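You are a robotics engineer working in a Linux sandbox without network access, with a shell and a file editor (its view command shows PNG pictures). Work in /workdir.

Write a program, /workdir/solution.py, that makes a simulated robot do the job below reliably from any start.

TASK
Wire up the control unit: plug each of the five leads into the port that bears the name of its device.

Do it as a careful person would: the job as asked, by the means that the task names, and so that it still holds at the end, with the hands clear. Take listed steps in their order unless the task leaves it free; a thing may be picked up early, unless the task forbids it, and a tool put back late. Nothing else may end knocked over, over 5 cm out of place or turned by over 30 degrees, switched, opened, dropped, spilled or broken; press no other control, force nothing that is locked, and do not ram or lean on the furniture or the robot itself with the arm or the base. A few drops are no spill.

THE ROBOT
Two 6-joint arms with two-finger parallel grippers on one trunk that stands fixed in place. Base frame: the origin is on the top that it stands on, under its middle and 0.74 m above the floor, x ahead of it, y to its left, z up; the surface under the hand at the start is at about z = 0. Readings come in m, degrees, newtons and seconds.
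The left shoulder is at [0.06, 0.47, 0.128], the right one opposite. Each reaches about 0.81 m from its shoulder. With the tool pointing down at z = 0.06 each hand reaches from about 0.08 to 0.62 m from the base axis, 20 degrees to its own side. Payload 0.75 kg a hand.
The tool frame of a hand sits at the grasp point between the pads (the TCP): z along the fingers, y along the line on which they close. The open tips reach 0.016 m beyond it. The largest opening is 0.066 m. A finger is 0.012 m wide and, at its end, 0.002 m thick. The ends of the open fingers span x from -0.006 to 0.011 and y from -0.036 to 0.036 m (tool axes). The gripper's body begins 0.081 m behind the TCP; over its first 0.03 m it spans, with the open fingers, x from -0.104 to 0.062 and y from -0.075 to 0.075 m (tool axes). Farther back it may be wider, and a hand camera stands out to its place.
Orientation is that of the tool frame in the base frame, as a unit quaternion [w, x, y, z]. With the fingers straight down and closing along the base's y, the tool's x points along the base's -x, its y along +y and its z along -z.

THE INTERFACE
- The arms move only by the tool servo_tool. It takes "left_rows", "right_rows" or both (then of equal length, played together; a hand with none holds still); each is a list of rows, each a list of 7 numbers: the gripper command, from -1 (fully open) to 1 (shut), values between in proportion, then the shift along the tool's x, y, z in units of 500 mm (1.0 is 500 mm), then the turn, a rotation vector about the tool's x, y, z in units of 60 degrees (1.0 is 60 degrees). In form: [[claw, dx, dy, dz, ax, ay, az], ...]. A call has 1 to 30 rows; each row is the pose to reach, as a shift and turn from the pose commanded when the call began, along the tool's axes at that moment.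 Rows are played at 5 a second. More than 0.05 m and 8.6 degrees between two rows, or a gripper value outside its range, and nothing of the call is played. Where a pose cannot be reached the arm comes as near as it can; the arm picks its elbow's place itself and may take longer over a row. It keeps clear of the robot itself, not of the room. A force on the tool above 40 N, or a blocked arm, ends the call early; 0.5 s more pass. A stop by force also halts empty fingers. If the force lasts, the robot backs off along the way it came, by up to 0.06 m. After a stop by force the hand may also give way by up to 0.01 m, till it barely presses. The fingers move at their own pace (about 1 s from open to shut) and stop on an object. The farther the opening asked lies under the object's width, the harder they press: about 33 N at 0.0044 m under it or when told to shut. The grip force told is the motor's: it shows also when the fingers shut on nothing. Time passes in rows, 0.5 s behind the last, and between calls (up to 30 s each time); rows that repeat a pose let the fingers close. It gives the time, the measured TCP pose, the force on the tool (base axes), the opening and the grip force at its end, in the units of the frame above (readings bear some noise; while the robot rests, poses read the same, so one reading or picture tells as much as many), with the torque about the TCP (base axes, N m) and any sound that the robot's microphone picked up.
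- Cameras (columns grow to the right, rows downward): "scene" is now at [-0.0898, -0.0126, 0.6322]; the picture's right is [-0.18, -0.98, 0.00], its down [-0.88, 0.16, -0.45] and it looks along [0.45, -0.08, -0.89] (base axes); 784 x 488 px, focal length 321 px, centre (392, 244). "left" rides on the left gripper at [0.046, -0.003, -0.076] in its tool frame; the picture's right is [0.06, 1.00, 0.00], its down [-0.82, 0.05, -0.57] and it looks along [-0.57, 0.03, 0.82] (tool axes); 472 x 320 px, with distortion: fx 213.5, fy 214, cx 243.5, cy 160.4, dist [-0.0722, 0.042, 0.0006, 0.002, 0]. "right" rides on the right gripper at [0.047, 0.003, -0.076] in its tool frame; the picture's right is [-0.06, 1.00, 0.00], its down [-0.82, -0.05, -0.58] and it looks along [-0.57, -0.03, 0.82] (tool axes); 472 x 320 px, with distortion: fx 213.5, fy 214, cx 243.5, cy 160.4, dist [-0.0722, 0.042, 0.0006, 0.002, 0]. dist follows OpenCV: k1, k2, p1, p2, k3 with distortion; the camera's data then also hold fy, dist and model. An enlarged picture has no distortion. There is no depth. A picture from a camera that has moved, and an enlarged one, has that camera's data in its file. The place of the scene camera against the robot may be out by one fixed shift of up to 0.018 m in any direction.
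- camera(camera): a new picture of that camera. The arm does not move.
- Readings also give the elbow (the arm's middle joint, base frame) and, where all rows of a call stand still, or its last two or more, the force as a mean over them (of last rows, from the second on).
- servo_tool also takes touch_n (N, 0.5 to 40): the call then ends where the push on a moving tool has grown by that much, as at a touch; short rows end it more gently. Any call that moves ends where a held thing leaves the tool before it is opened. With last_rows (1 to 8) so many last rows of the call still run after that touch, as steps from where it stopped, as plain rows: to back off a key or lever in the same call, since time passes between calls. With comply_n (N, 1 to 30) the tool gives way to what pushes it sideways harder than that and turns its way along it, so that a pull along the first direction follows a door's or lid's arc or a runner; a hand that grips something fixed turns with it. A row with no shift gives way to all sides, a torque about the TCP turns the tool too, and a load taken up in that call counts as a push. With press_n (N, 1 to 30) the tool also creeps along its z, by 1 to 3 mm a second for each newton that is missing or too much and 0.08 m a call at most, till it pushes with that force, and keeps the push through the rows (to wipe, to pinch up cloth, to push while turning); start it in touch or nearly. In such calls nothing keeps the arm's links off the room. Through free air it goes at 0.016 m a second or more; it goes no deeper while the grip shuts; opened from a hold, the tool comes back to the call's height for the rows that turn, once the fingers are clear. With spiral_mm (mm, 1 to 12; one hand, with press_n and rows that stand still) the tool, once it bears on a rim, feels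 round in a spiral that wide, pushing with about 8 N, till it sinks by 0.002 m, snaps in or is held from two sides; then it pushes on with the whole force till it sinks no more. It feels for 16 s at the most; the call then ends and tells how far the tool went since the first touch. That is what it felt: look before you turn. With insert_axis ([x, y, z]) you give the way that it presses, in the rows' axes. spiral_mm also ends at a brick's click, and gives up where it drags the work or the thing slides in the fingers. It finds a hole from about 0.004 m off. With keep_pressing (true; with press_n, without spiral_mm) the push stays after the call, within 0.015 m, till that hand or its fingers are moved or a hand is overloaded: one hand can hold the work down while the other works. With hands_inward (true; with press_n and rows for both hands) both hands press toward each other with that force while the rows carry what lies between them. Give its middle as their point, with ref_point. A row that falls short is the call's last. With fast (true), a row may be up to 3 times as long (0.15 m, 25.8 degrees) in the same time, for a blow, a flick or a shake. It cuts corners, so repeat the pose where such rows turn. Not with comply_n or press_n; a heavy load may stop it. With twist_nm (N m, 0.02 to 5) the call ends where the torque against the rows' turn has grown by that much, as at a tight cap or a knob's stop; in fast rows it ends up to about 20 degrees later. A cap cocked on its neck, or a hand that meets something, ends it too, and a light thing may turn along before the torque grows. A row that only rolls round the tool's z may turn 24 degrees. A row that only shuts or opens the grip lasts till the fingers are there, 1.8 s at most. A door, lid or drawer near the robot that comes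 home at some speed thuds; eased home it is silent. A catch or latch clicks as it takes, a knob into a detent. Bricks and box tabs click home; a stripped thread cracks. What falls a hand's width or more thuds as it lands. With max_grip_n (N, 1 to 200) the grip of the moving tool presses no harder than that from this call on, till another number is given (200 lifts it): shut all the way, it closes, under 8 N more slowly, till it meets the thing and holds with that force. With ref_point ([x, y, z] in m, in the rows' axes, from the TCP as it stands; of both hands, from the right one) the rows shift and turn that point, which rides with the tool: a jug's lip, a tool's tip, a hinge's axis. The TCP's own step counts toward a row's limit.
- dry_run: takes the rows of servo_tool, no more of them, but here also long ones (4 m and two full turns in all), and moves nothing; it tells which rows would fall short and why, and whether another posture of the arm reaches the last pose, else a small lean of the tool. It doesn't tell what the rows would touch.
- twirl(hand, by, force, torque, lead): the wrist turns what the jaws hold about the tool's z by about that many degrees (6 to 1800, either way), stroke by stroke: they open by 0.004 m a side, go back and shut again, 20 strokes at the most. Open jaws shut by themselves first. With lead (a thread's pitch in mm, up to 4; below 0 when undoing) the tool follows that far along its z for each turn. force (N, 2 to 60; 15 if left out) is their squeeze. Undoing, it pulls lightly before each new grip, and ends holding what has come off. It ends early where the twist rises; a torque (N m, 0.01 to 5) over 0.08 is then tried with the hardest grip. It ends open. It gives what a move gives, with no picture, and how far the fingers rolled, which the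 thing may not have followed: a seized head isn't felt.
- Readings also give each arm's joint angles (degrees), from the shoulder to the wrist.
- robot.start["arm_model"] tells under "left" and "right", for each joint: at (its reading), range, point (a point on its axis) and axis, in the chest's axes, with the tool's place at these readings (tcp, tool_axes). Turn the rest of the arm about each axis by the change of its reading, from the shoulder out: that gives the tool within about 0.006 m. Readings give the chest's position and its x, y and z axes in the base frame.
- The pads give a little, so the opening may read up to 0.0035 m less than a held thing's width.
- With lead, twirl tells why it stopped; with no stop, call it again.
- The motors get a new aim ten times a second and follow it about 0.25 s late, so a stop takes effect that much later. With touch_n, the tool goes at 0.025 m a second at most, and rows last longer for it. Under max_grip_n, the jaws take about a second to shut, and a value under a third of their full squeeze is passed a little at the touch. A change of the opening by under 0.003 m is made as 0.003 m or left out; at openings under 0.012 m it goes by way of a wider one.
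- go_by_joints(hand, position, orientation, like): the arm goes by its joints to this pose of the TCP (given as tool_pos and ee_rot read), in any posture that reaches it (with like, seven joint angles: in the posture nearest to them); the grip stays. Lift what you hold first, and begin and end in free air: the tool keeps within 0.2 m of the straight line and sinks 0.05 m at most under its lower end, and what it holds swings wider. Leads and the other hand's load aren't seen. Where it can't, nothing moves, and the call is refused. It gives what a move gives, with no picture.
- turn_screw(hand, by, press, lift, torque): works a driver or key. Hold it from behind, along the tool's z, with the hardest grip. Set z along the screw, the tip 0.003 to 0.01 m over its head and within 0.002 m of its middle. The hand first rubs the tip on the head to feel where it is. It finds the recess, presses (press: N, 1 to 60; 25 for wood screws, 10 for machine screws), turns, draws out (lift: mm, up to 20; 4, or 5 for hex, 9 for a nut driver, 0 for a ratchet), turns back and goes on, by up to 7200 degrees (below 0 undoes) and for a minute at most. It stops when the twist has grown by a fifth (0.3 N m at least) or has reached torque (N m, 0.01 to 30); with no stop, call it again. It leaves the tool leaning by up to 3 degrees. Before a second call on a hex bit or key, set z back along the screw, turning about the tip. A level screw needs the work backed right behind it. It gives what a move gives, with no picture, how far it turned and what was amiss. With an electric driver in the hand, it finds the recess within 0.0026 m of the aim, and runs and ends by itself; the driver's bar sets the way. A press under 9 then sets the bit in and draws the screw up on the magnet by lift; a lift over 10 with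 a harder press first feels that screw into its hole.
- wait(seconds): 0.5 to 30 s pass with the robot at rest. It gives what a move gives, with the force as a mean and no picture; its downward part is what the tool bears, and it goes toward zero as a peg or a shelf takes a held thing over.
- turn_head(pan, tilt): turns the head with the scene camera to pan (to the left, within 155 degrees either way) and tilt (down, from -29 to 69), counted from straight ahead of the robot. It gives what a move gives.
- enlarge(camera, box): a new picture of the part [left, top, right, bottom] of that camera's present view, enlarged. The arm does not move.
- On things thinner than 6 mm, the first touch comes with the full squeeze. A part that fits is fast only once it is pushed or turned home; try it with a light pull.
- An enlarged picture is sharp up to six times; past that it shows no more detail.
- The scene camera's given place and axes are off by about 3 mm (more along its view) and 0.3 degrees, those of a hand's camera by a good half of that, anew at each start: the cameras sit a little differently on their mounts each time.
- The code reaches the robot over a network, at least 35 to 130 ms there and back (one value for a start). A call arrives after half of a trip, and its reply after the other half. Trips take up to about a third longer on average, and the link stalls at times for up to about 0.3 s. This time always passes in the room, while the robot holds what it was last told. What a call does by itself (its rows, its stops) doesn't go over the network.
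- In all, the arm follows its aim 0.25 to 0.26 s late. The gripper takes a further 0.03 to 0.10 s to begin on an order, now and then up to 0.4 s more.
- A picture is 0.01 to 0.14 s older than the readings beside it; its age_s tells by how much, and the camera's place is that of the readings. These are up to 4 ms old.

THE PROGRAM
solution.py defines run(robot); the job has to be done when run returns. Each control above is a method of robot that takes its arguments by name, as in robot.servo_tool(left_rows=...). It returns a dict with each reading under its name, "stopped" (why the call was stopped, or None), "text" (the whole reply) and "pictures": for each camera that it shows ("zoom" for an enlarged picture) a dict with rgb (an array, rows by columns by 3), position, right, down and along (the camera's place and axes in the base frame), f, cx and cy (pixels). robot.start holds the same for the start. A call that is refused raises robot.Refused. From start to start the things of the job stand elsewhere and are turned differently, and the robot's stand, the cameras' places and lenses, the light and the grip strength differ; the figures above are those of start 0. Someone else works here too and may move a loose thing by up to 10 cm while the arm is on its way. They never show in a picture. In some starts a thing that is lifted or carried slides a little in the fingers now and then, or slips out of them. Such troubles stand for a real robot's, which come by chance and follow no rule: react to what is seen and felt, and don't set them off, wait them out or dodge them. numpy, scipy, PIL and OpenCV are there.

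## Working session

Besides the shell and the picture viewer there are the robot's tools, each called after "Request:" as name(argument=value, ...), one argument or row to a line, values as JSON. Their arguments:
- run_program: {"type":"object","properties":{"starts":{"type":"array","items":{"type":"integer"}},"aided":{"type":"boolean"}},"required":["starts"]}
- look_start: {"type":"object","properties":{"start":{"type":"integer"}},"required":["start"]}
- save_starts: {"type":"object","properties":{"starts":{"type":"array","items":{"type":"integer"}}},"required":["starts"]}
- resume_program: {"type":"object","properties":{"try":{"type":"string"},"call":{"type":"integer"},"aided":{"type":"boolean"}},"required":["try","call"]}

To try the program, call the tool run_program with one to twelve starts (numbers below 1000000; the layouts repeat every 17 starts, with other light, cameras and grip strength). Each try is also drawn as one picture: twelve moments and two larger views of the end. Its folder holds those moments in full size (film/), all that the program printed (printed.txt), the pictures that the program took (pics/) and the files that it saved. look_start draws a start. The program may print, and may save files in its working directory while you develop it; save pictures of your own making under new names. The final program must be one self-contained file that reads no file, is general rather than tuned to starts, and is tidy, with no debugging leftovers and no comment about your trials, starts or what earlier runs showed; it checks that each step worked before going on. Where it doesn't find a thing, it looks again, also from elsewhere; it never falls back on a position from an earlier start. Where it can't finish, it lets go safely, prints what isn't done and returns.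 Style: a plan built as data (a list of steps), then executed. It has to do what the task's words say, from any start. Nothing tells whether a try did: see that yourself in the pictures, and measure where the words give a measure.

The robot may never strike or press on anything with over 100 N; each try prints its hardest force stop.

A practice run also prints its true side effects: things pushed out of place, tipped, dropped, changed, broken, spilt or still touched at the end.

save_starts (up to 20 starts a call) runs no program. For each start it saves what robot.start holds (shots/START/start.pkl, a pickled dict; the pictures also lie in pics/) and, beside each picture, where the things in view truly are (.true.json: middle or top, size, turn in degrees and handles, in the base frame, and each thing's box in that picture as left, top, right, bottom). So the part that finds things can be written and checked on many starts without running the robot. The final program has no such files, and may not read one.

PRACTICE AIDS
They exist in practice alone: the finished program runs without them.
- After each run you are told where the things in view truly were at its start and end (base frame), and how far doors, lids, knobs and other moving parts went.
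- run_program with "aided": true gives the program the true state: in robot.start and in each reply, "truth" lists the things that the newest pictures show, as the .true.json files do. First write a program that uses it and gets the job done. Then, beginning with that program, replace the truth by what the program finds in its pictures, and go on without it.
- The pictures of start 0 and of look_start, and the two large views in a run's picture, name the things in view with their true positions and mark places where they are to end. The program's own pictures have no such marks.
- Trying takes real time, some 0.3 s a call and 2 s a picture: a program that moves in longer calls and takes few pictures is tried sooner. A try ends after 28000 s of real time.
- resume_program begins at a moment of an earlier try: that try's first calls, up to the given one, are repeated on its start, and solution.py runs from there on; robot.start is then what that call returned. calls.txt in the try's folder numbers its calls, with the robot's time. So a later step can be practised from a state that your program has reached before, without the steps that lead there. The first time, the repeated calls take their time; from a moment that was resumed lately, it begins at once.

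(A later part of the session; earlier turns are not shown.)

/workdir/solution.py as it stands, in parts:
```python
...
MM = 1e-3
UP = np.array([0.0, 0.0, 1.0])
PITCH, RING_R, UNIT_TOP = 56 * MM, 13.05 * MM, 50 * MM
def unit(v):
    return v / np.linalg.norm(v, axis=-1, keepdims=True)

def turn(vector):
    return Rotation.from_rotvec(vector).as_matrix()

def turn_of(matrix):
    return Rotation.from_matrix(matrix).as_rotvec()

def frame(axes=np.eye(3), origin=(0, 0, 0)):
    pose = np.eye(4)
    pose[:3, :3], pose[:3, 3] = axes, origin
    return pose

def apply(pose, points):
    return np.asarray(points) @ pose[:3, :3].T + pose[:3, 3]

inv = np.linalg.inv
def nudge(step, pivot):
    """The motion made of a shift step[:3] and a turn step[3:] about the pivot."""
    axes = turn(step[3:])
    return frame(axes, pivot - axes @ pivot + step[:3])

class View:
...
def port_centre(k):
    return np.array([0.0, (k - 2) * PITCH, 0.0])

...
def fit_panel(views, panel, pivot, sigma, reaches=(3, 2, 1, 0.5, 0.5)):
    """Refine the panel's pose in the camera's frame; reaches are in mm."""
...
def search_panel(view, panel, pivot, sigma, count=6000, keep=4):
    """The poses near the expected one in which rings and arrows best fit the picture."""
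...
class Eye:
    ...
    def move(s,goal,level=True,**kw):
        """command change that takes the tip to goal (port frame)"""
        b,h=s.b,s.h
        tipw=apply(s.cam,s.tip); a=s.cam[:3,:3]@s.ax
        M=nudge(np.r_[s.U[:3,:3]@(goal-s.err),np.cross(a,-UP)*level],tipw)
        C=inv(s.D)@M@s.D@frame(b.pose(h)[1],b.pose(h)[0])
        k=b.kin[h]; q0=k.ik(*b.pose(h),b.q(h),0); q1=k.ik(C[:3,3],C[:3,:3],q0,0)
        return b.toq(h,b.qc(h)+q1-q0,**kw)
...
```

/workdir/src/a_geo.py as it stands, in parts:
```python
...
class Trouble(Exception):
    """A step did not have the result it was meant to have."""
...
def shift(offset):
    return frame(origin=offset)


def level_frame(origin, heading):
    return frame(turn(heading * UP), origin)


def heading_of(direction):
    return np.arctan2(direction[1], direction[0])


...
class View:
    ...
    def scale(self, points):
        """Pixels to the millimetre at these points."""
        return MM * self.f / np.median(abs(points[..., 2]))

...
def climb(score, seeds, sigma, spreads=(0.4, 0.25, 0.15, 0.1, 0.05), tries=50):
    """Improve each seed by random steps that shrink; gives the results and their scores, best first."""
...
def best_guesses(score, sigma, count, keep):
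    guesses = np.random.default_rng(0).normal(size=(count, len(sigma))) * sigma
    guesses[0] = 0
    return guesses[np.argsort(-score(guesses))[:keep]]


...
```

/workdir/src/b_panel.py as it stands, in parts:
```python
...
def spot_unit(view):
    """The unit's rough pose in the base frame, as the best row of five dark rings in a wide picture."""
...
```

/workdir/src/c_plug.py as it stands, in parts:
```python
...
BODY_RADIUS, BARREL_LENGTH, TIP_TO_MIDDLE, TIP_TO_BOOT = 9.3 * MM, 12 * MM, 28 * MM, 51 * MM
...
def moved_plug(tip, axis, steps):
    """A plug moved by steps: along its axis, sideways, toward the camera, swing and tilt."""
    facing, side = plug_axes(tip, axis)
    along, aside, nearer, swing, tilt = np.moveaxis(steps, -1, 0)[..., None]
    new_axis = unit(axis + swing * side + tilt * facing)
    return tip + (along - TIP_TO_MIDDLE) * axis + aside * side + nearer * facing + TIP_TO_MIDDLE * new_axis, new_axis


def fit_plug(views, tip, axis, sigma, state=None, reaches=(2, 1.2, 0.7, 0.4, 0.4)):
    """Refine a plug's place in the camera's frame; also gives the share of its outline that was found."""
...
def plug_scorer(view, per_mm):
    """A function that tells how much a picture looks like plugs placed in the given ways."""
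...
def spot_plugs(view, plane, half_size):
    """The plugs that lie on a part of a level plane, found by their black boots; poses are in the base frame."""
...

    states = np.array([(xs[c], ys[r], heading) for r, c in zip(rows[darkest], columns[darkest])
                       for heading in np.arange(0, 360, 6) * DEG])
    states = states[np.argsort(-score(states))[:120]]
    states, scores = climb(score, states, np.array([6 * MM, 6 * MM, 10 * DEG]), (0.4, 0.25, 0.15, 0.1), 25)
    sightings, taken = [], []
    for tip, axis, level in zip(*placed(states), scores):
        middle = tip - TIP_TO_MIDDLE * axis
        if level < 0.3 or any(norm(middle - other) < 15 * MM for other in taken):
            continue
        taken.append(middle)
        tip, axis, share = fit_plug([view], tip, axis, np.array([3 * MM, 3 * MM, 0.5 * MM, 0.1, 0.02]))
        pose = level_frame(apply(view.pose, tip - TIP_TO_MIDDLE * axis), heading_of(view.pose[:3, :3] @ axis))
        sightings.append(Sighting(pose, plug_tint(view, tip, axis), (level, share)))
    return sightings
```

```bash
cd /workdir && sed -i 's/        if level < 0.3 or any(norm(middle - other) < 15 \* MM for other in taken):/        if level < 0.42 or any(norm(middle - other) < 15 * MM for other in taken):/; s/sightings.append(Sighting(pose, plug_tint(view, tip, axis), (level, share)))/sightings.append(Sighting(pose, plug_tint(view, tip, axis), (level + share) \/ 2))/' src/c_plug.py && cat > src/e_arm.py <<'E'
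# ---------------------------------------------------------------- the robot

class Link:
    """Calls the robot and keeps its latest readings and whether a plug was heard to snap in."""

    def __init__(self, robot):
        self.robot, self.readings, self.snapped = robot, dict(robot.start), False

    def call(self, control, **arguments):
        try:
            reply = getattr(self.robot, control)(**arguments)
        except self.robot.Refused as refusal:
            raise Trouble(f"{control} was refused: {refusal}") from refusal
        self.readings.update(reply)
        self.snapped |= "snap" in reply["text"]
        return reply

    def enlarge(self, camera, points):
        """A picture of the part of a camera's view that holds the points, which are in the camera's frame."""
        lens = View(self.robot.start["pictures"][camera])
        pixels = lens.pixels(np.asarray(points))
        low, high = pixels.min(0), pixels.max(0)
        size = lens.size * np.clip(np.max((high - low) / lens.size), 1 / 6, 0.9)
        corner = np.clip((low + high - size) / 2, 0, lens.size - size)
        box = [int(edge) for edge in np.r_[corner, corner + size]]
        return View(self.call("enlarge", camera=camera, box=box)["pictures"]["zoom"])


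def tool_pose(point, heading, tilt=0.0, roll=0.0):
    """A pose of the hand whose fingers lean from straight down toward the heading."""
    return frame(turn(heading * UP) @ turn((np.pi - tilt) * LEFT) @ turn(roll * UP), point)


class Arm:
    """One arm: its kinematics, the joint angles that it was last aimed at, and its moves."""

    JOINTS = [0, 1, 3, 4, 5, 6]
    STIFFNESS = np.array([250, 260, 260, 62, 145, 9.5])
    WIDEST = 66 * MM

    def __init__(self, link, side):
        self.link, self.side = link, side
        start = link.robot.start
        model = start["arm_model"][side]
        chest = frame(np.transpose(start["chest axes"]), start["chest position"])
        self.zero = np.array(model["at"])[self.JOINTS] * DEG
        self.limits = np.array(model["range"])[self.JOINTS].T * DEG
        self.pivots = apply(chest, model["point"])[self.JOINTS]
        self.axes = unit(np.array(model["axis"])[self.JOINTS] @ chest[:3, :3].T)
        self.tool = chest @ frame(Rotation.from_matrix(np.transpose(model["tool_axes"])).as_matrix(), model["tcp"])
        self.mount = inv(self.pose) @ View(start["pictures"][side]).pose
        self.aim, self.claw = self.joints, -1.0

    def reading(self, name):
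        return np.array(self.link.readings[f"{self.side}_{name}"])

    @property
    def pose(self):
        return frame(Rotation.from_quat(np.roll(self.reading("ee_rot"), -1)).as_matrix(), self.reading("tool_pos"))

    @property
    def joints(self):
        return self.solve(self.pose, self.reading("joint angles")[self.JOINTS] * DEG, margin=-5 * DEG)

    def forward(self, joints):
        """The hand's pose at these joint angles, and its Jacobian."""
        pose, pivots, axes = np.eye(4), [], []
        for pivot, axis, axes_turned in zip(self.pivots, self.axes, turn(self.axes * (joints - self.zero)[:, None])):
            pivots.append(apply(pose, pivot))
            axes.append(pose[:3, :3] @ axis)
            pose = pose @ frame(axes_turned, pivot - axes_turned @ pivot)
        pose = pose @ self.tool
        return pose, np.vstack([np.cross(axes, pose[:3, 3] - pivots).T, np.transpose(axes)])

    def solve(self, goal, joints, margin=3 * DEG):
        """The joint angles near the given ones that put the hand at the goal."""
        weight = np.repeat([1, 0.2], 3)
        for _ in range(60):
            pose, jacobian = self.forward(joints)
            error, jacobian = weight * gap(pose, goal), weight[:, None] * jacobian
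            if norm(error) < 2e-5:
                return joints
            step = np.linalg.solve(jacobian.T @ jacobian + 1e-5 * np.eye(6), jacobian.T @ error)
            joints = np.clip(joints + step * min(1, 0.4 / abs(step).max()),
                             self.limits[0] + margin, self.limits[1] - margin)
        raise Trouble(f"a pose is out of the {self.side} arm's reach")

    def swing(self, *postures, pace=1.0):
        """Move through these joint angles, each joint at an even rate."""
        path = [self.aim]
        for goal in postures:
            start = path[-1]
            poses = [self.forward(joints)[0] for joints in np.linspace(start, goal, 9)]
            steps = np.array([gap(a, b) for a, b in zip(poses, poses[1:])])
            rows = 8 * max(norm(steps[:, :3], axis=1).max() / 0.04, norm(steps[:, 3:], axis=1).max() / (7.5 * DEG))
            path += list(np.linspace(start, goal, int(rows / pace) + 2)[1:])
        for first in range(1, len(path), 30):
            self.play(path[first:first + 30])

    def slide(self, *goals, pace=1.0):
        """Move the hand through these poses along straight lines."""
        path = [self.aim]
        for goal in goals:
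            start = self.forward(path[-1])[0]
            step = gap(start, goal)
            count = int(max(norm(step[:3]) / 0.038, norm(step[3:]) / (7 * DEG)) / pace) + 1
            for part in np.arange(1, count + 1) / count:
                path.append(self.solve(nudge(part * step, start[:3, 3]) @ start, path[-1]))
        self.swing(*path[1:])

    def correct(self, goal, pace=0.5):
        """Shift the aim by as much as the hand, which sags and trails, is away from the goal."""
        joints = self.joints
        self.slide(self.forward(self.aim + self.solve(goal, joints) - joints)[0], pace=pace)

    def play(self, path):
        start = inv(self.forward(self.aim)[0])
        moves = [start @ self.forward(joints)[0] for joints in path]
        rows = [np.r_[self.claw, move[:3, 3] / 0.5, turn_of(move[:3, :3]) / (60 * DEG)].tolist() for move in moves]
        reply = self.link.call("servo_tool", **{f"{self.side}_rows": rows})
        self.aim = self.joints if reply["stopped"] else path[-1]
        if reply["stopped"]:
            raise Trouble(f"the {self.side} arm was stopped: {reply['stopped']}")

    def settle(self):
        """Tell the robot the aim outright, so that moves counted from it do not drift."""
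        pose = self.forward(self.aim)[0]
        self.link.call("go_by_joints", hand=self.side, position=pose[:3, 3].tolist(),
                       orientation=np.roll(Rotation.from_matrix(pose[:3, :3]).as_quat(), 1).tolist(),
                       like=np.insert(self.aim / DEG, 2, 0).tolist())

    def set_opening(self, width):
        """The fingers go to this width with the next move."""
        self.claw = float(np.clip(1 - 2 * width / self.WIDEST, -1, 1))

    def grip(self, width):
        self.set_opening(width)
        self.play([self.aim])

    def deflection(self, joints, force, point):
        """By how much the aim has to lead the joints for the hand to push with a force at a point."""
        pose, jacobian = self.forward(joints)
        return jacobian.T @ np.r_[force, np.cross(point - pose[:3, 3], force)] / self.STIFFNESS

    def look_at(self, points):
        """A picture from the hand's camera that holds the points, which are in the hand's frame."""
        return self.link.enlarge(self.side, apply(inv(self.mount), points))


E
cat > src/f_job.py <<'E'
# ---------------------------------------------------------------- the job

def corners(pose, *half_size):
    half = np.pad(half_size, (0, 3 - len(half_size)))
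    return apply(pose, half * (np.indices((2, 2, 2)).reshape(3, -1).T * 2 - 1))


# A lying plug is taken from behind with the camera straight above it, and is held like this in the hand.
GRASP_TILT = 38 * DEG
GRASP = tool_pose([-4 * MM, 0, 5.8 * MM], 0, GRASP_TILT, np.pi)
HELD = inv(GRASP)
NARROW = 38 * MM
GRASPING, PLUGGING = np.array([70, 28, 100, -50, 50, -75]) * DEG, np.array([55, 28, 85, -56, 47, 95]) * DEG
UPRIGHT = np.array([55, 15, 75, 0, 90, 0]) * DEG
PANEL_SIGMA = np.repeat([8 * MM, 3 * DEG], 3)


class Lead:
    def __init__(self, tint, port):
        self.tint, self.port = tint, port
        self.plug = self.arm = None


class Job:
    def __init__(self, robot):
        self.link = Link(robot)
        self.arms = [Arm(self.link, side) for side in ("left", "right")]
        self.scene = View(robot.start["pictures"]["scene"]).pose
        self.scene_error = np.zeros(3)

    def park(self, arm):
        goal = arm.solve(tool_pose([0.26, np.copysign(0.42, arm.pivots[0, 1]), 0.25], 0), UPRIGHT)
        arm.swing(goal)
        arm.settle()

    def overview(self, points):
        view = self.link.enlarge("scene", apply(inv(shift(-self.scene_error) @ self.scene), points))
        view.pose = shift(-self.scene_error) @ view.pose
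        return view

    def find_unit(self):
        rough = spot_unit(View(self.link.call("camera", camera="scene")["pictures"]["scene"]))
        view = self.overview(corners(rough @ shift(0.015 * AHEAD), 0.06, 0.17))
        seen = inv(view.pose) @ rough
        seen, shares = fit_panel([view], seen, seen[:3, 3], np.repeat([10 * MM, 1 * DEG], 3))
        seen = view.pose @ seen
        self.scene_error = (seen[2, 3] - UNIT_TOP) * UP
        self.unit = level_frame(seen[:3, 3] - self.scene_error, heading_of(seen[:3, 0]))
        log('unit', self.unit[:3, 3] * 1000, heading_of(self.unit[:3, 0]) / DEG, shares)  #dbg

    def look_down(self, arm, point):
        """Hold the hand's camera straight above a point."""
        heading = heading_of(point - arm.pivots[0])
        pose = tool_pose(np.zeros(3), heading / 2, GRASP_TILT, np.pi)
        pose[:3, 3] = point + 0.26 * UP - pose[:3, :3] @ arm.mount[:3, 3]
        arm.swing(arm.solve(pose, GRASPING))

    def calibrate(self):
        arm = self.arms[int(self.unit[1, 3] < 0)]
        self.look_down(arm, apply(self.unit, [-0.03, 0, 0]))
        view = arm.look_at(corners(inv(arm.pose) @ self.unit, 0.07, 0.17))
        seen = inv(view.pose) @ self.unit
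        seen, shares = search_panel([view], seen, seen[:3, 3], np.repeat([15 * MM, 3 * DEG], 3))
        hand = self.unit @ inv(seen) @ inv(arm.mount)
        error = (hand[:3, 3] - arm.pose[:3, 3]) * [1, 1, 0]
        log('calib', gap(arm.pose, hand) / [MM, MM, MM, DEG, DEG, DEG], shares)  #dbg
        self.scene_error += error
        self.unit = shift(-error) @ self.unit
        self.park(arm)

    def find_plug(self, lead):
        area = self.unit @ shift([-0.17, 0, -UNIT_TOP])
        view = self.overview(corners(area, 0.15, 0.27))
        sightings = [s for s in spot_plugs(view, area, (0.17, 0.3)) if s.quality > 0.6]
        if not sightings:
            raise Trouble("no plug is in sight")
        best = min(sightings, key=lambda s: norm(s.tint - lead.tint))
        log('plug', best.pose[:3, 3] * 1000, heading_of(best.pose[:3, 0]) / DEG, best.tint, best.quality)  #dbg
        lead.plug = best.pose

    def port_pose(self, lead, heading, height):
        """The pose of a plug that points down at its port with its tip at a height above it."""
        middle = apply(self.unit, port_centre(lead.port)) + (height + TIP_TO_MIDDLE) * UP
        return frame(turn(heading * UP) @ turn(np.pi / 2 * LEFT) @ turn(np.pi * AHEAD), middle)

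    def choose_arm(self, lead):
        square = heading_of(self.unit[:3, 0])
        options = []
        for arm in self.arms:
            try:
                cost = strain(arm.solve(shift(0.06 * UP) @ lead.plug @ GRASP, GRASPING))
            except Trouble:
                continue
            for slant in np.arange(-25, 26, 5) * DEG:
                try:
                    joints = arm.solve(self.port_pose(lead, square + slant, 0.03) @ GRASP, PLUGGING)
                except Trouble:
                    continue
                options.append((cost + strain(joints) + (slant / (15 * DEG)) ** 2, arm, square + slant))
        if not options:
            raise Trouble("neither arm can take the plug to its port")
        cost, lead.arm, lead.heading = min(options, key=lambda option: option[0])
        log('arm', lead.arm.side, cost, (lead.heading - square) / DEG)  #dbg

    def pick(self, lead):
        arm = lead.arm
        arm.set_opening(NARROW)
        above = arm.solve(shift(0.14 * UP) @ lead.plug @ GRASP, GRASPING)
        arm.swing(above, arm.solve(shift(0.06 * UP) @ lead.plug @ GRASP, above))
        view = arm.look_at(corners(inv(arm.pose) @ lead.plug, 0.07, 0.09))
        sightings = [s for s in spot_plugs(view, lead.plug @ shift(-BODY_RADIUS * UP), (0.12, 0.12)) if s.quality > 0.5]
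        log('near', [((s.pose[:3, 3] - lead.plug[:3, 3]) * 1000, s.tint, s.quality) for s in sightings])  #dbg
        if not sightings:
            raise Trouble("the plug is no longer there")
        plug = min(sightings, key=lambda s: norm(s.tint - lead.tint)).pose
        for height in (0.022, 0.010, -0.002):
            seen = inv(view.pose) @ plug
            tip, axis, share = fit_plug([view], apply(seen, TIP_TO_MIDDLE * AHEAD), seen[:3, 0], np.array([3 * MM, 3 * MM, 5 * MM, 0.05, 0.05]))
            plug = level_frame(apply(view.pose, tip - TIP_TO_MIDDLE * axis), heading_of(view.pose[:3, :3] @ axis))
            log(' down', gap(plug @ GRASP, arm.pose) / [MM, MM, MM, DEG, DEG, DEG], share, 'z', plug[2, 3] * 1000)  #dbg
            arm.correct(shift(height * UP) @ plug @ GRASP)
            view = arm.look_at(corners(inv(arm.pose) @ plug, 0.036, 0.02))
        log(' at', gap(plug @ GRASP, arm.pose) / [MM, MM, MM, DEG, DEG, DEG], arm.reading('ft_force'))  #dbg
        arm.grip(0)
        log(' shut', arm.reading('grip_width') * 1000, arm.reading('finger_force'))  #dbg
        arm.slide(shift(0.1 * UP) @ arm.forward(arm.aim)[0])

    def carry(self, lead):
        arm = lead.arm
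        point = apply(self.unit, port_centre(lead.port) - 0.14 * AHEAD) * [1, 1, 0] + 0.15 * UP
        outward = (point - arm.pivots[0]) * [1, 1, 0]
        point -= max(0, norm(outward) - 0.54) * unit(outward)
        lean = nudge(np.r_[0, 0, 0, 12 * DEG * np.cross(unit(outward), UP)], point)
        before = arm.solve(lean @ tool_pose(point, heading_of(lead.plug[:3, 0]), 0, np.pi), UPRIGHT + [0, 0, 0, 0, 0, -2])
        after = arm.solve(lean @ tool_pose(point, lead.heading), UPRIGHT + [0, 0, 0, 0, 0, 1])
        high = arm.solve(shift(-0.02 * self.unit[:3, 0]) @ self.port_pose(lead, lead.heading, 0.075) @ GRASP, PLUGGING)
        arm.swing(before, after, high)
        arm.slide(self.port_pose(lead, lead.heading, 0.025) @ GRASP, pace=0.5)
        held = inv(arm.mount) @ HELD
        self.tip, self.axis = apply(held, TIP_TO_MIDDLE * AHEAD), held[:3, 0]
        self.unit_as_read = None
        self.snapshot(lead)  #dbg

    def measure(self, lead, full):
        arm = lead.arm
        tip = apply(arm.mount, self.tip)
        views = [arm.look_at(corners(HELD, 0.06, 0.1))]
        if full:
            views.append(arm.look_at(corners(HELD @ shift(0.026 * AHEAD), 0.019, 0.02)))
        camera = views[0].pose
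        pivot = apply(inv(arm.mount), np.zeros(3))
        if self.unit_as_read is None:
            seen, shares = search_panel(views, inv(camera) @ self.unit, pivot, PANEL_SIGMA)
            scorer = plug_scorer(views[0], views[0].scale(self.tip))
            sigma = np.array([5 * MM, 2 * MM, 4 * MM, 0.03, 0.1])
            score = lambda steps: scorer(*moved_plug(self.tip, self.axis, steps)) - 0.005 * np.sum((steps / sigma) ** 2, 1)
            steps, scores = climb(score, best_guesses(score, sigma, 1500, 10), sigma)
            self.tip, self.axis = moved_plug(self.tip, self.axis, steps[0])
            log(' search', steps[0] / [MM, MM, MM, DEG, DEG], scores[0], 'hand err', gap(arm.pose, self.unit @ inv(seen) @ inv(arm.mount)) / [MM, MM, MM, DEG, DEG, DEG])  #dbg
        else:
            seen, shares = fit_panel(views, inv(camera) @ self.unit_as_read, pivot, PANEL_SIGMA)
        self.unit_as_read = camera @ seen
        sigma = np.array([5 * MM, 5 * MM, 3 * MM, 0.1, 0.1]) if full else np.array([3 * MM, 1 * MM, 0.03 * MM, 0.01, 0.001])
        self.tip, self.axis, share = fit_plug(views, self.tip, self.axis, sigma)
        offset = apply(inv(seen), self.tip) - port_centre(lead.port)
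        axis = seen[:3, :3].T @ self.axis
        record(lead, views, seen, self.tip, self.axis, self.link)  #dbg
        log('  tip', offset * 1000, 'dir', axis[:2] / DEG, 'cam', self.tip * 1000, self.axis[[0, 2]] / DEG, share, 'ring', shares[lead.port], 'F', arm.reading('ft_force'), 'snap' * self.link.snapped)  #dbg
        return offset, axis

    def steered(self, arm, change, axis=-UP):
        """The hand's pose once the plug's tip has moved by change and its axis is upright (in the unit's frame)."""
        step = np.r_[self.unit[:3, :3] @ change, self.unit[:3, :3] @ np.cross(axis, -UP)]
        return nudge(step, apply(arm.pose @ arm.mount, self.tip)) @ arm.pose

    def align(self, lead):
        arm = lead.arm
        offset, axis = self.measure(lead, True)
        for height in (15, 9, 5, 2.5, 2.5, 2.5, 2.5):
            goal = min(height * MM, offset[2]) if height < 15 else height * MM
            arm.correct(self.steered(arm, goal * UP - offset, axis if height > 4 else -UP))
            offset, axis = self.measure(lead, height > 8)
            if offset[2] < 4 * MM and norm(offset[:2]) < 0.9 * MM:
                break
        self.offset = offset

    def push(self, lead):
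        arm, offset = lead.arm, self.offset
        self.link.snapped = False
        arm.correct(self.steered(arm, -offset))
        offset, axis = self.measure(lead, False)
        slack, force = arm.aim - arm.joints, 4
        for _ in range(20):
            joints = arm.solve(self.steered(arm, -offset * [1, 1, 0]), arm.joints)
            tip = apply(arm.pose @ arm.mount, self.tip)
            arm.swing(joints + slack + arm.deflection(joints, -force * UP, tip))
            depth = -offset[2]
            log('  F', force)  #dbg
            offset, axis = self.measure(lead, False)
            if -offset[2] - depth < 1.2 * MM:
                if self.link.snapped and -offset[2] > 11 * MM or force > 24 or (force > 6 and offset[2] > -1 * MM):
                    break
                force += 3
        arm.swing(arm.joints + slack)
        self.measure(lead, True)

    def release(self, lead):
        arm = lead.arm
        arm.grip(NARROW)
        arm.look_at(corners(HELD, 0.036, 0.02))  #dbg
        pose = arm.forward(arm.aim)[0]
        for back, up in ((0.03, 0.01), (0.06, 0.05), (0.08, 0.10), (0.09, 0.16)):
            arm.slide(shift(up * UP - back * turn(lead.heading * UP)[:, 0]) @ pose, pace=0.6)
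            log(' back', arm.reading('ft_force'))  #dbg
            if back == 0.06: self.snapshot(lead)  #dbg
        self.park(arm)

    def snapshot(self, lead):  #dbg
        self.overview(corners(self.unit @ shift([-0.1, 0, 0]), 0.17, 0.3))  #dbg


def strain(joints):
    """How near a posture is to a stretched elbow or a straight wrist."""
    return (max(0, 65 * DEG - joints[2]) / (15 * DEG)) ** 2 + (max(0, 40 * DEG - joints[4]) / (8 * DEG)) ** 2


def run(robot):
    job = Job(robot)
    for arm in job.arms:
        job.park(arm)
    job.find_unit()
    job.calibrate()
    T = dict(blue=([-0.95, -0.46, 0.2], 3), yellow=([0.06, -0.02, -0.68], 0), orange=([0.19, -0.22, -0.6], 2), white=([0.13, 0.19, 0.26], 1), grey=([-0.21, -0.11, 0.03], 4))
    for name in ORDER:
        lead = Lead(np.array(T[name][0]), T[name][1]); lead.name = name
        log('=====', name, job.link.readings['time'])
        try:
            for step in (job.find_plug, job.choose_arm, job.pick, job.carry, job.align, job.push, job.release):
                step(lead)
        except Trouble as trouble:
            log('TROUBLE', name, trouble)
            if lead.arm:
                lead.arm.grip(NARROW)
                lead.arm.slide(shift(0.1 * UP) @ lead.arm.pose)
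                job.park(lead.arm)
    job.snapshot(None)
    finish(job)
E
cat > src/z_dbg.py <<'E'

import pickle
np.set_printoptions(precision=2, suppress=True, linewidth=250)
LOG, REC = [], []
def _fmt(a):
    if isinstance(a, np.ndarray) and a.ndim == 0: a = float(a)
    if isinstance(a, (float, np.floating)): return '%.2f' % a
    if isinstance(a, np.ndarray): return '[' + ' '.join(('%.1f' if abs(a).max() > 1.5 else '%.2f') % x for x in a.ravel()) + ']'
    if isinstance(a, (list, tuple)): return '(' + ' '.join(_fmt(x) for x in a) + ')'
    return str(a)
def log(*a):
    with open('log.txt', 'a') as f: f.write(' '.join(_fmt(x) for x in a) + '\n')
NCALL = [0]
_call = Link.call
def _counted(self, control, **kw):
    NCALL[0] += 1
    r = _call(self, control, **kw)
    extra = [l for l in r['text'].split('\n') if l.startswith('heard')]
    if extra or r['stopped']: log('   !', NCALL[0], control, extra, r['stopped'])
    return r
Link.call = _counted
def record(lead, views, seen, tip, axis, link):
    REC.append(dict(name=getattr(lead, 'name', lead.port), port=lead.port, call=NCALL[0], n=len(views), seen=seen, tip=tip, axis=axis, snapped=link.snapped, side=lead.arm.side, mount=lead.arm.mount, pose=lead.arm.pose, aim=lead.arm.aim, joints=lead.arm.joints))
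def finish(job):
    pickle.dump(REC, open('rec.pkl', 'wb'))
ORDER = ['white', 'yellow', 'orange', 'blue', 'grey']
E
cat > build.sh <<'E'
#!/bin/bash
cd /workdir
if [ "$1" = final ]; then cat src/[a-y]_*.py | grep -v '#dbg$' > solution.py; else cat src/[a-z]_*.py > solution.py; fi
python3 -c "import ast;ast.parse(open('/workdir/solution.py').read())" && wc -l solution.py
E
chmod +x build.sh && ./build.sh && python3 - <<'E'
exec(open('/workdir/solution.py').read())
import types
st=pickle.load(open('/workdir/shots/0/start.pkl','rb'))
r=types.SimpleNamespace(start=st)
j=Job(r); j.unit=level_frame([0.438,0.026,0.05],0.21)
l=Lead(0,3); print(j.port_pose(l,0,0)@GRASP, tool_pose([0,0,0],0,52*DEG), tool_pose([0,0,0],0)); print(j.arms[0].mount, j.arms[0].aim/DEG)
print(apply(inv(j.arms[0].mount)@HELD,[0.028,0,0])*1000)
E
```

```text
855 solution.py
[[-0.62 -0.    0.79  0.42]
 [-0.    1.    0.    0.08]
 [-0.79 -0.   -0.62  0.08]
 [ 0.    0.    0.    1.  ]] [[-0.62  0.    0.79  0.  ]
 [ 0.    1.    0.    0.  ]
 [-0.79  0.   -0.62  0.  ]
 [ 0.    0.    0.    1.  ]] [[-1.  0.  0.  0.]
 [ 0.  1.  0.  0.]
 [-0.  0. -1.  0.]
 [ 0.  0.  0.  1.]]
[[ 0.06 -0.82 -0.57  0.05]
 [ 1.    0.05  0.03 -0.  ]
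 [ 0.   -0.57  0.82 -0.08]
 [ 0.    0.    0.    1.  ]] [ 61.5   25.72  44.7   -0.11 110.57  60.98]
[  2.84 -36.05  96.29]
```

```bash
cd /workdir && ls src && ./build.sh && tail -5 solution.py
```

```text
a_geo.py
b_panel.py
c_plug.py
e_arm.py
f_job.py
z_dbg.py
855 solution.py
def record(lead, views, seen, tip, axis, link):
    REC.append(dict(name=getattr(lead, 'name', lead.port), port=lead.port, call=NCALL[0], n=len(views), seen=seen, tip=tip, axis=axis, snapped=link.snapped, side=lead.arm.side, mount=lead.arm.mount, pose=lead.arm.pose, aim=lead.arm.aim, joints=lead.arm.joints))
def finish(job):
    pickle.dump(REC, open('rec.pkl', 'wb'))
ORDER = ['white', 'yellow', 'orange', 'blue', 'grey']
```

Request:
run_program(
  starts=[0,19,23,33],
  aided=true,
)

```text
start 0: the program ran to its end; ended at 263 s after 299 calls; force stops 0; side effects: none; picture: runs/010_start0/film.png
truly, at the start (base frame, m): grey lead middle [0.231, -0.268, 0.003]; grey plug middle [0.302, -0.026, 0.009], turned 107.0 degrees; yellow lead middle [0.255, -0.252, 0.004]; yellow plug middle [0.302, -0.094, 0.01], turned 107.0 degrees; white lead middle [0.317, -0.214, 0.004]; white plug middle [0.382, -0.156, 0.01], turned 98.0 degrees; blue lead middle [0.201, 0.181, 0.004]; blue plug middle [0.256, 0.104, 0.01], turned 108.0 degrees; orange lead middle [0.143, 0.211, 0.003]; orange plug middle [0.273, 0.045, 0.009], turned 101.0 degrees; spare stop button middle [0.524, -0.293, 0.05], slid to 0.0 (shut 0.0, open 0.008); spare pedal middle [0.381, 0.392, 0.036], turned to -0.0 degrees (shut 0.0, open 11.0)
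truly, at the end (base frame, m): grey lead middle [0.362, -0.177, 0.036]; grey plug middle [0.416, 0.136, 0.066], turned -56.0 degrees; yellow lead middle [0.381, -0.121, 0.022]; yellow plug middle [0.487, -0.084, 0.059], turned 7.0 degrees; white lead middle [0.406, -0.084, 0.039]; white plug middle [0.451, -0.028, 0.066], turned -87.0 degrees; blue lead middle [0.342, 0.121, 0.036]; blue plug middle [0.427, 0.081, 0.066], turned -99.0 degrees; orange lead middle [0.35, 0.11, 0.042]; orange plug middle [0.438, 0.027, 0.07], turned -90.0 degrees; spare pedal middle [0.381, 0.392, 0.036], turned to -0.0 degrees (shut 0.0, open 11.0); spare stop button middle [0.524, -0.293, 0.05], slid to 0.0 (shut 0.0, open 0.008)
truly, parts that move: spare stop button slides from 0 (shut) to 8 (open) mm: 0 at the start, 0 to 0 on the way, 0 at the end; spare pedal turns from 0 (shut) to 11 (open) degrees: -0 at the start, -0 to -0 on the way, -0 at the end

start 19: the program ran to its end; ended at 211 s after 243 calls; force stops 0; side effects: none; picture: runs/010_start19/film.png
truly, at the start (base frame, m): grey lead middle [0.18, -0.181, 0.003]; grey plug middle [0.323, 0.037, 0.009], turned 88.0 degrees; yellow lead middle [0.204, -0.172, 0.004]; yellow plug middle [0.29, -0.035, 0.009], turned 86.0 degrees; white lead middle [0.274, -0.147, 0.004]; white plug middle [0.347, -0.087, 0.01], turned 84.0 degrees; blue lead middle [0.302, 0.267, 0.004]; blue plug middle [0.349, 0.184, 0.01], turned 76.0 degrees; orange lead middle [0.258, 0.301, 0.003]; orange plug middle [0.353, 0.119, 0.009], turned 78.0 degrees; spare stop button middle [0.45, -0.299, 0.05], slid to 0.0 (shut 0.0, open 0.008); spare pedal middle [0.53, 0.396, 0.036], turned to -0.0 degrees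 (shut 0.0, open 11.0)
truly, at the end (base frame, m): grey lead middle [0.319, -0.176, 0.031]; grey plug middle [0.478, 0.085, 0.07], turned -86.0 degrees; yellow lead middle [0.389, -0.108, 0.051]; yellow plug middle [0.457, -0.082, 0.07], turned -91.0 degrees; white lead middle [0.353, -0.063, 0.004]; white plug middle [0.415, -0.033, 0.009], turned -15.0 degrees; blue lead middle [0.302, 0.267, 0.004]; blue plug middle [0.349, 0.184, 0.009], turned 76.0 degrees; orange lead middle [0.392, 0.158, 0.034]; orange plug middle [0.47, 0.03, 0.066], turned -118.0 degrees; spare stop button middle [0.45, -0.299, 0.05], slid to 0.0 (shut 0.0, open 0.008); spare pedal middle [0.53, 0.396, 0.036], turned to -0.0 degrees (shut 0.0, open 11.0)
truly, parts that move: spare stop button slides from 0 (shut) to 8 (open) mm: 0 at the start, 0 to 0 on the way, 0 at the end; spare pedal turns from 0 (shut) to 11 (open) degrees: -0 at the start, -0 to -0 on the way, -0 at the end

start 23: the program ran to its end; ended at 248 s after 271 calls; force stops 1, the hardest at 40 N; side effects: none; picture: runs/010_start23/film.png
truly, at the start (base frame, m): grey lead middle [0.246, -0.163, 0.003]; grey plug middle [0.383, 0.095, 0.009], turned 92.0 degrees; yellow lead middle [0.287, -0.144, 0.004]; yellow plug middle [0.395, 0.025, 0.01], turned 88.0 degrees; white lead middle [0.32, -0.115, 0.004]; white plug middle [0.371, -0.024, 0.01], turned 93.0 degrees; blue lead middle [0.321, 0.275, 0.004]; blue plug middle [0.372, 0.177, 0.01], turned 83.0 degrees; orange lead middle [0.268, 0.318, 0.003]; orange plug middle [0.363, 0.137, 0.009], turned 92.0 degrees; spare stop button middle [0.516, -0.262, 0.05], slid to 0.0 (shut 0.0, open 0.008); spare pedal middle [0.537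, 0.438, 0.036], turned to -0.0 degrees (shut 0.0, open 11.0)
truly, at the end (base frame, m): grey lead middle [0.393, -0.106, 0.033]; grey plug middle [0.512, 0.181, 0.066], turned -66.0 degrees; yellow lead middle [0.288, -0.144, 0.004]; yellow plug middle [0.395, 0.025, 0.01], turned 88.0 degrees; white lead middle [0.424, -0.073, 0.078]; white plug middle [0.507, 0.013, 0.066], turned -80.0 degrees; blue lead middle [0.445, 0.185, 0.038]; blue plug middle [0.51, 0.125, 0.066], turned -72.0 degrees; orange lead middle [0.435, 0.169, 0.032]; orange plug middle [0.509, 0.069, 0.066], turned -112.0 degrees; spare pedal middle [0.537, 0.438, 0.036], turned to -0.0 degrees (shut 0.0, open 11.0); spare stop button middle [0.516, -0.262, 0.05], slid to 0.0 (shut 0.0, open 0.008)
truly, parts that move: spare stop button slides from 0 (shut) to 8 (open) mm: 0 at the start, 0 to 0 on the way, 0 at the end; spare pedal turns from 0 (shut) to 11 (open) degrees: -0 at the start, -0 to -0 on the way, -0 at the end

start 33: the program ran to its end; ended at 240 s after 232 calls; force stops 1, the hardest at 44 N; side effects: none; picture: runs/010_start33/film.png
truly, at the start (base frame, m): grey lead middle [0.242, -0.302, 0.003]; grey plug middle [0.363, -0.064, 0.009], turned 87.0 degrees; yellow lead middle [0.292, -0.29, 0.004]; yellow plug middle [0.409, -0.156, 0.01], turned 82.0 degrees; white lead middle [0.324, -0.268, 0.004]; white plug middle [0.381, -0.198, 0.01], turned 95.0 degrees; blue lead middle [0.31, 0.138, 0.004]; blue plug middle [0.345, 0.048, 0.01], turned 93.0 degrees; orange lead middle [0.284, 0.177, 0.004]; orange plug middle [0.408, -0.024, 0.009], turned 89.0 degrees; spare pedal middle [0.534, 0.304, 0.036], turned to -0.0 degrees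 (shut 0.0, open 11.0); spare stop button middle [0.52, -0.396, 0.05], slid to 0.0 (shut 0.0, open 0.008)
truly, at the end (base frame, m): grey lead middle [0.404, -0.176, 0.028]; grey plug middle [0.51, -0.01, 0.066], turned -85.0 degrees; yellow lead middle [0.444, -0.18, 0.046]; yellow plug middle [0.507, -0.177, 0.066], turned -87.0 degrees; white lead middle [0.373, -0.179, 0.004]; white plug middle [0.449, -0.1, 0.009], turned 42.0 degrees; blue lead middle [0.31, 0.138, 0.004]; blue plug middle [0.345, 0.048, 0.01], turned 93.0 degrees; orange lead middle [0.4, 0.145, 0.031]; orange plug middle [0.509, -0.066, 0.066], turned -94.0 degrees; spare stop button middle [0.52, -0.396, 0.05], slid to 0.0 (shut 0.0, open 0.008); spare pedal middle [0.534, 0.304, 0.036], turned to -0.0 degrees (shut 0.0, open 11.0)
truly, parts that move: spare pedal turns from 0 (shut) to 11 (open) degrees: -0 at the start, -0 to -0 on the way, -0 at the end; spare stop button slides from 0 (shut) to 8 (open) mm: 0 at the start, 0 to 0 on the way, 0 at the end
```

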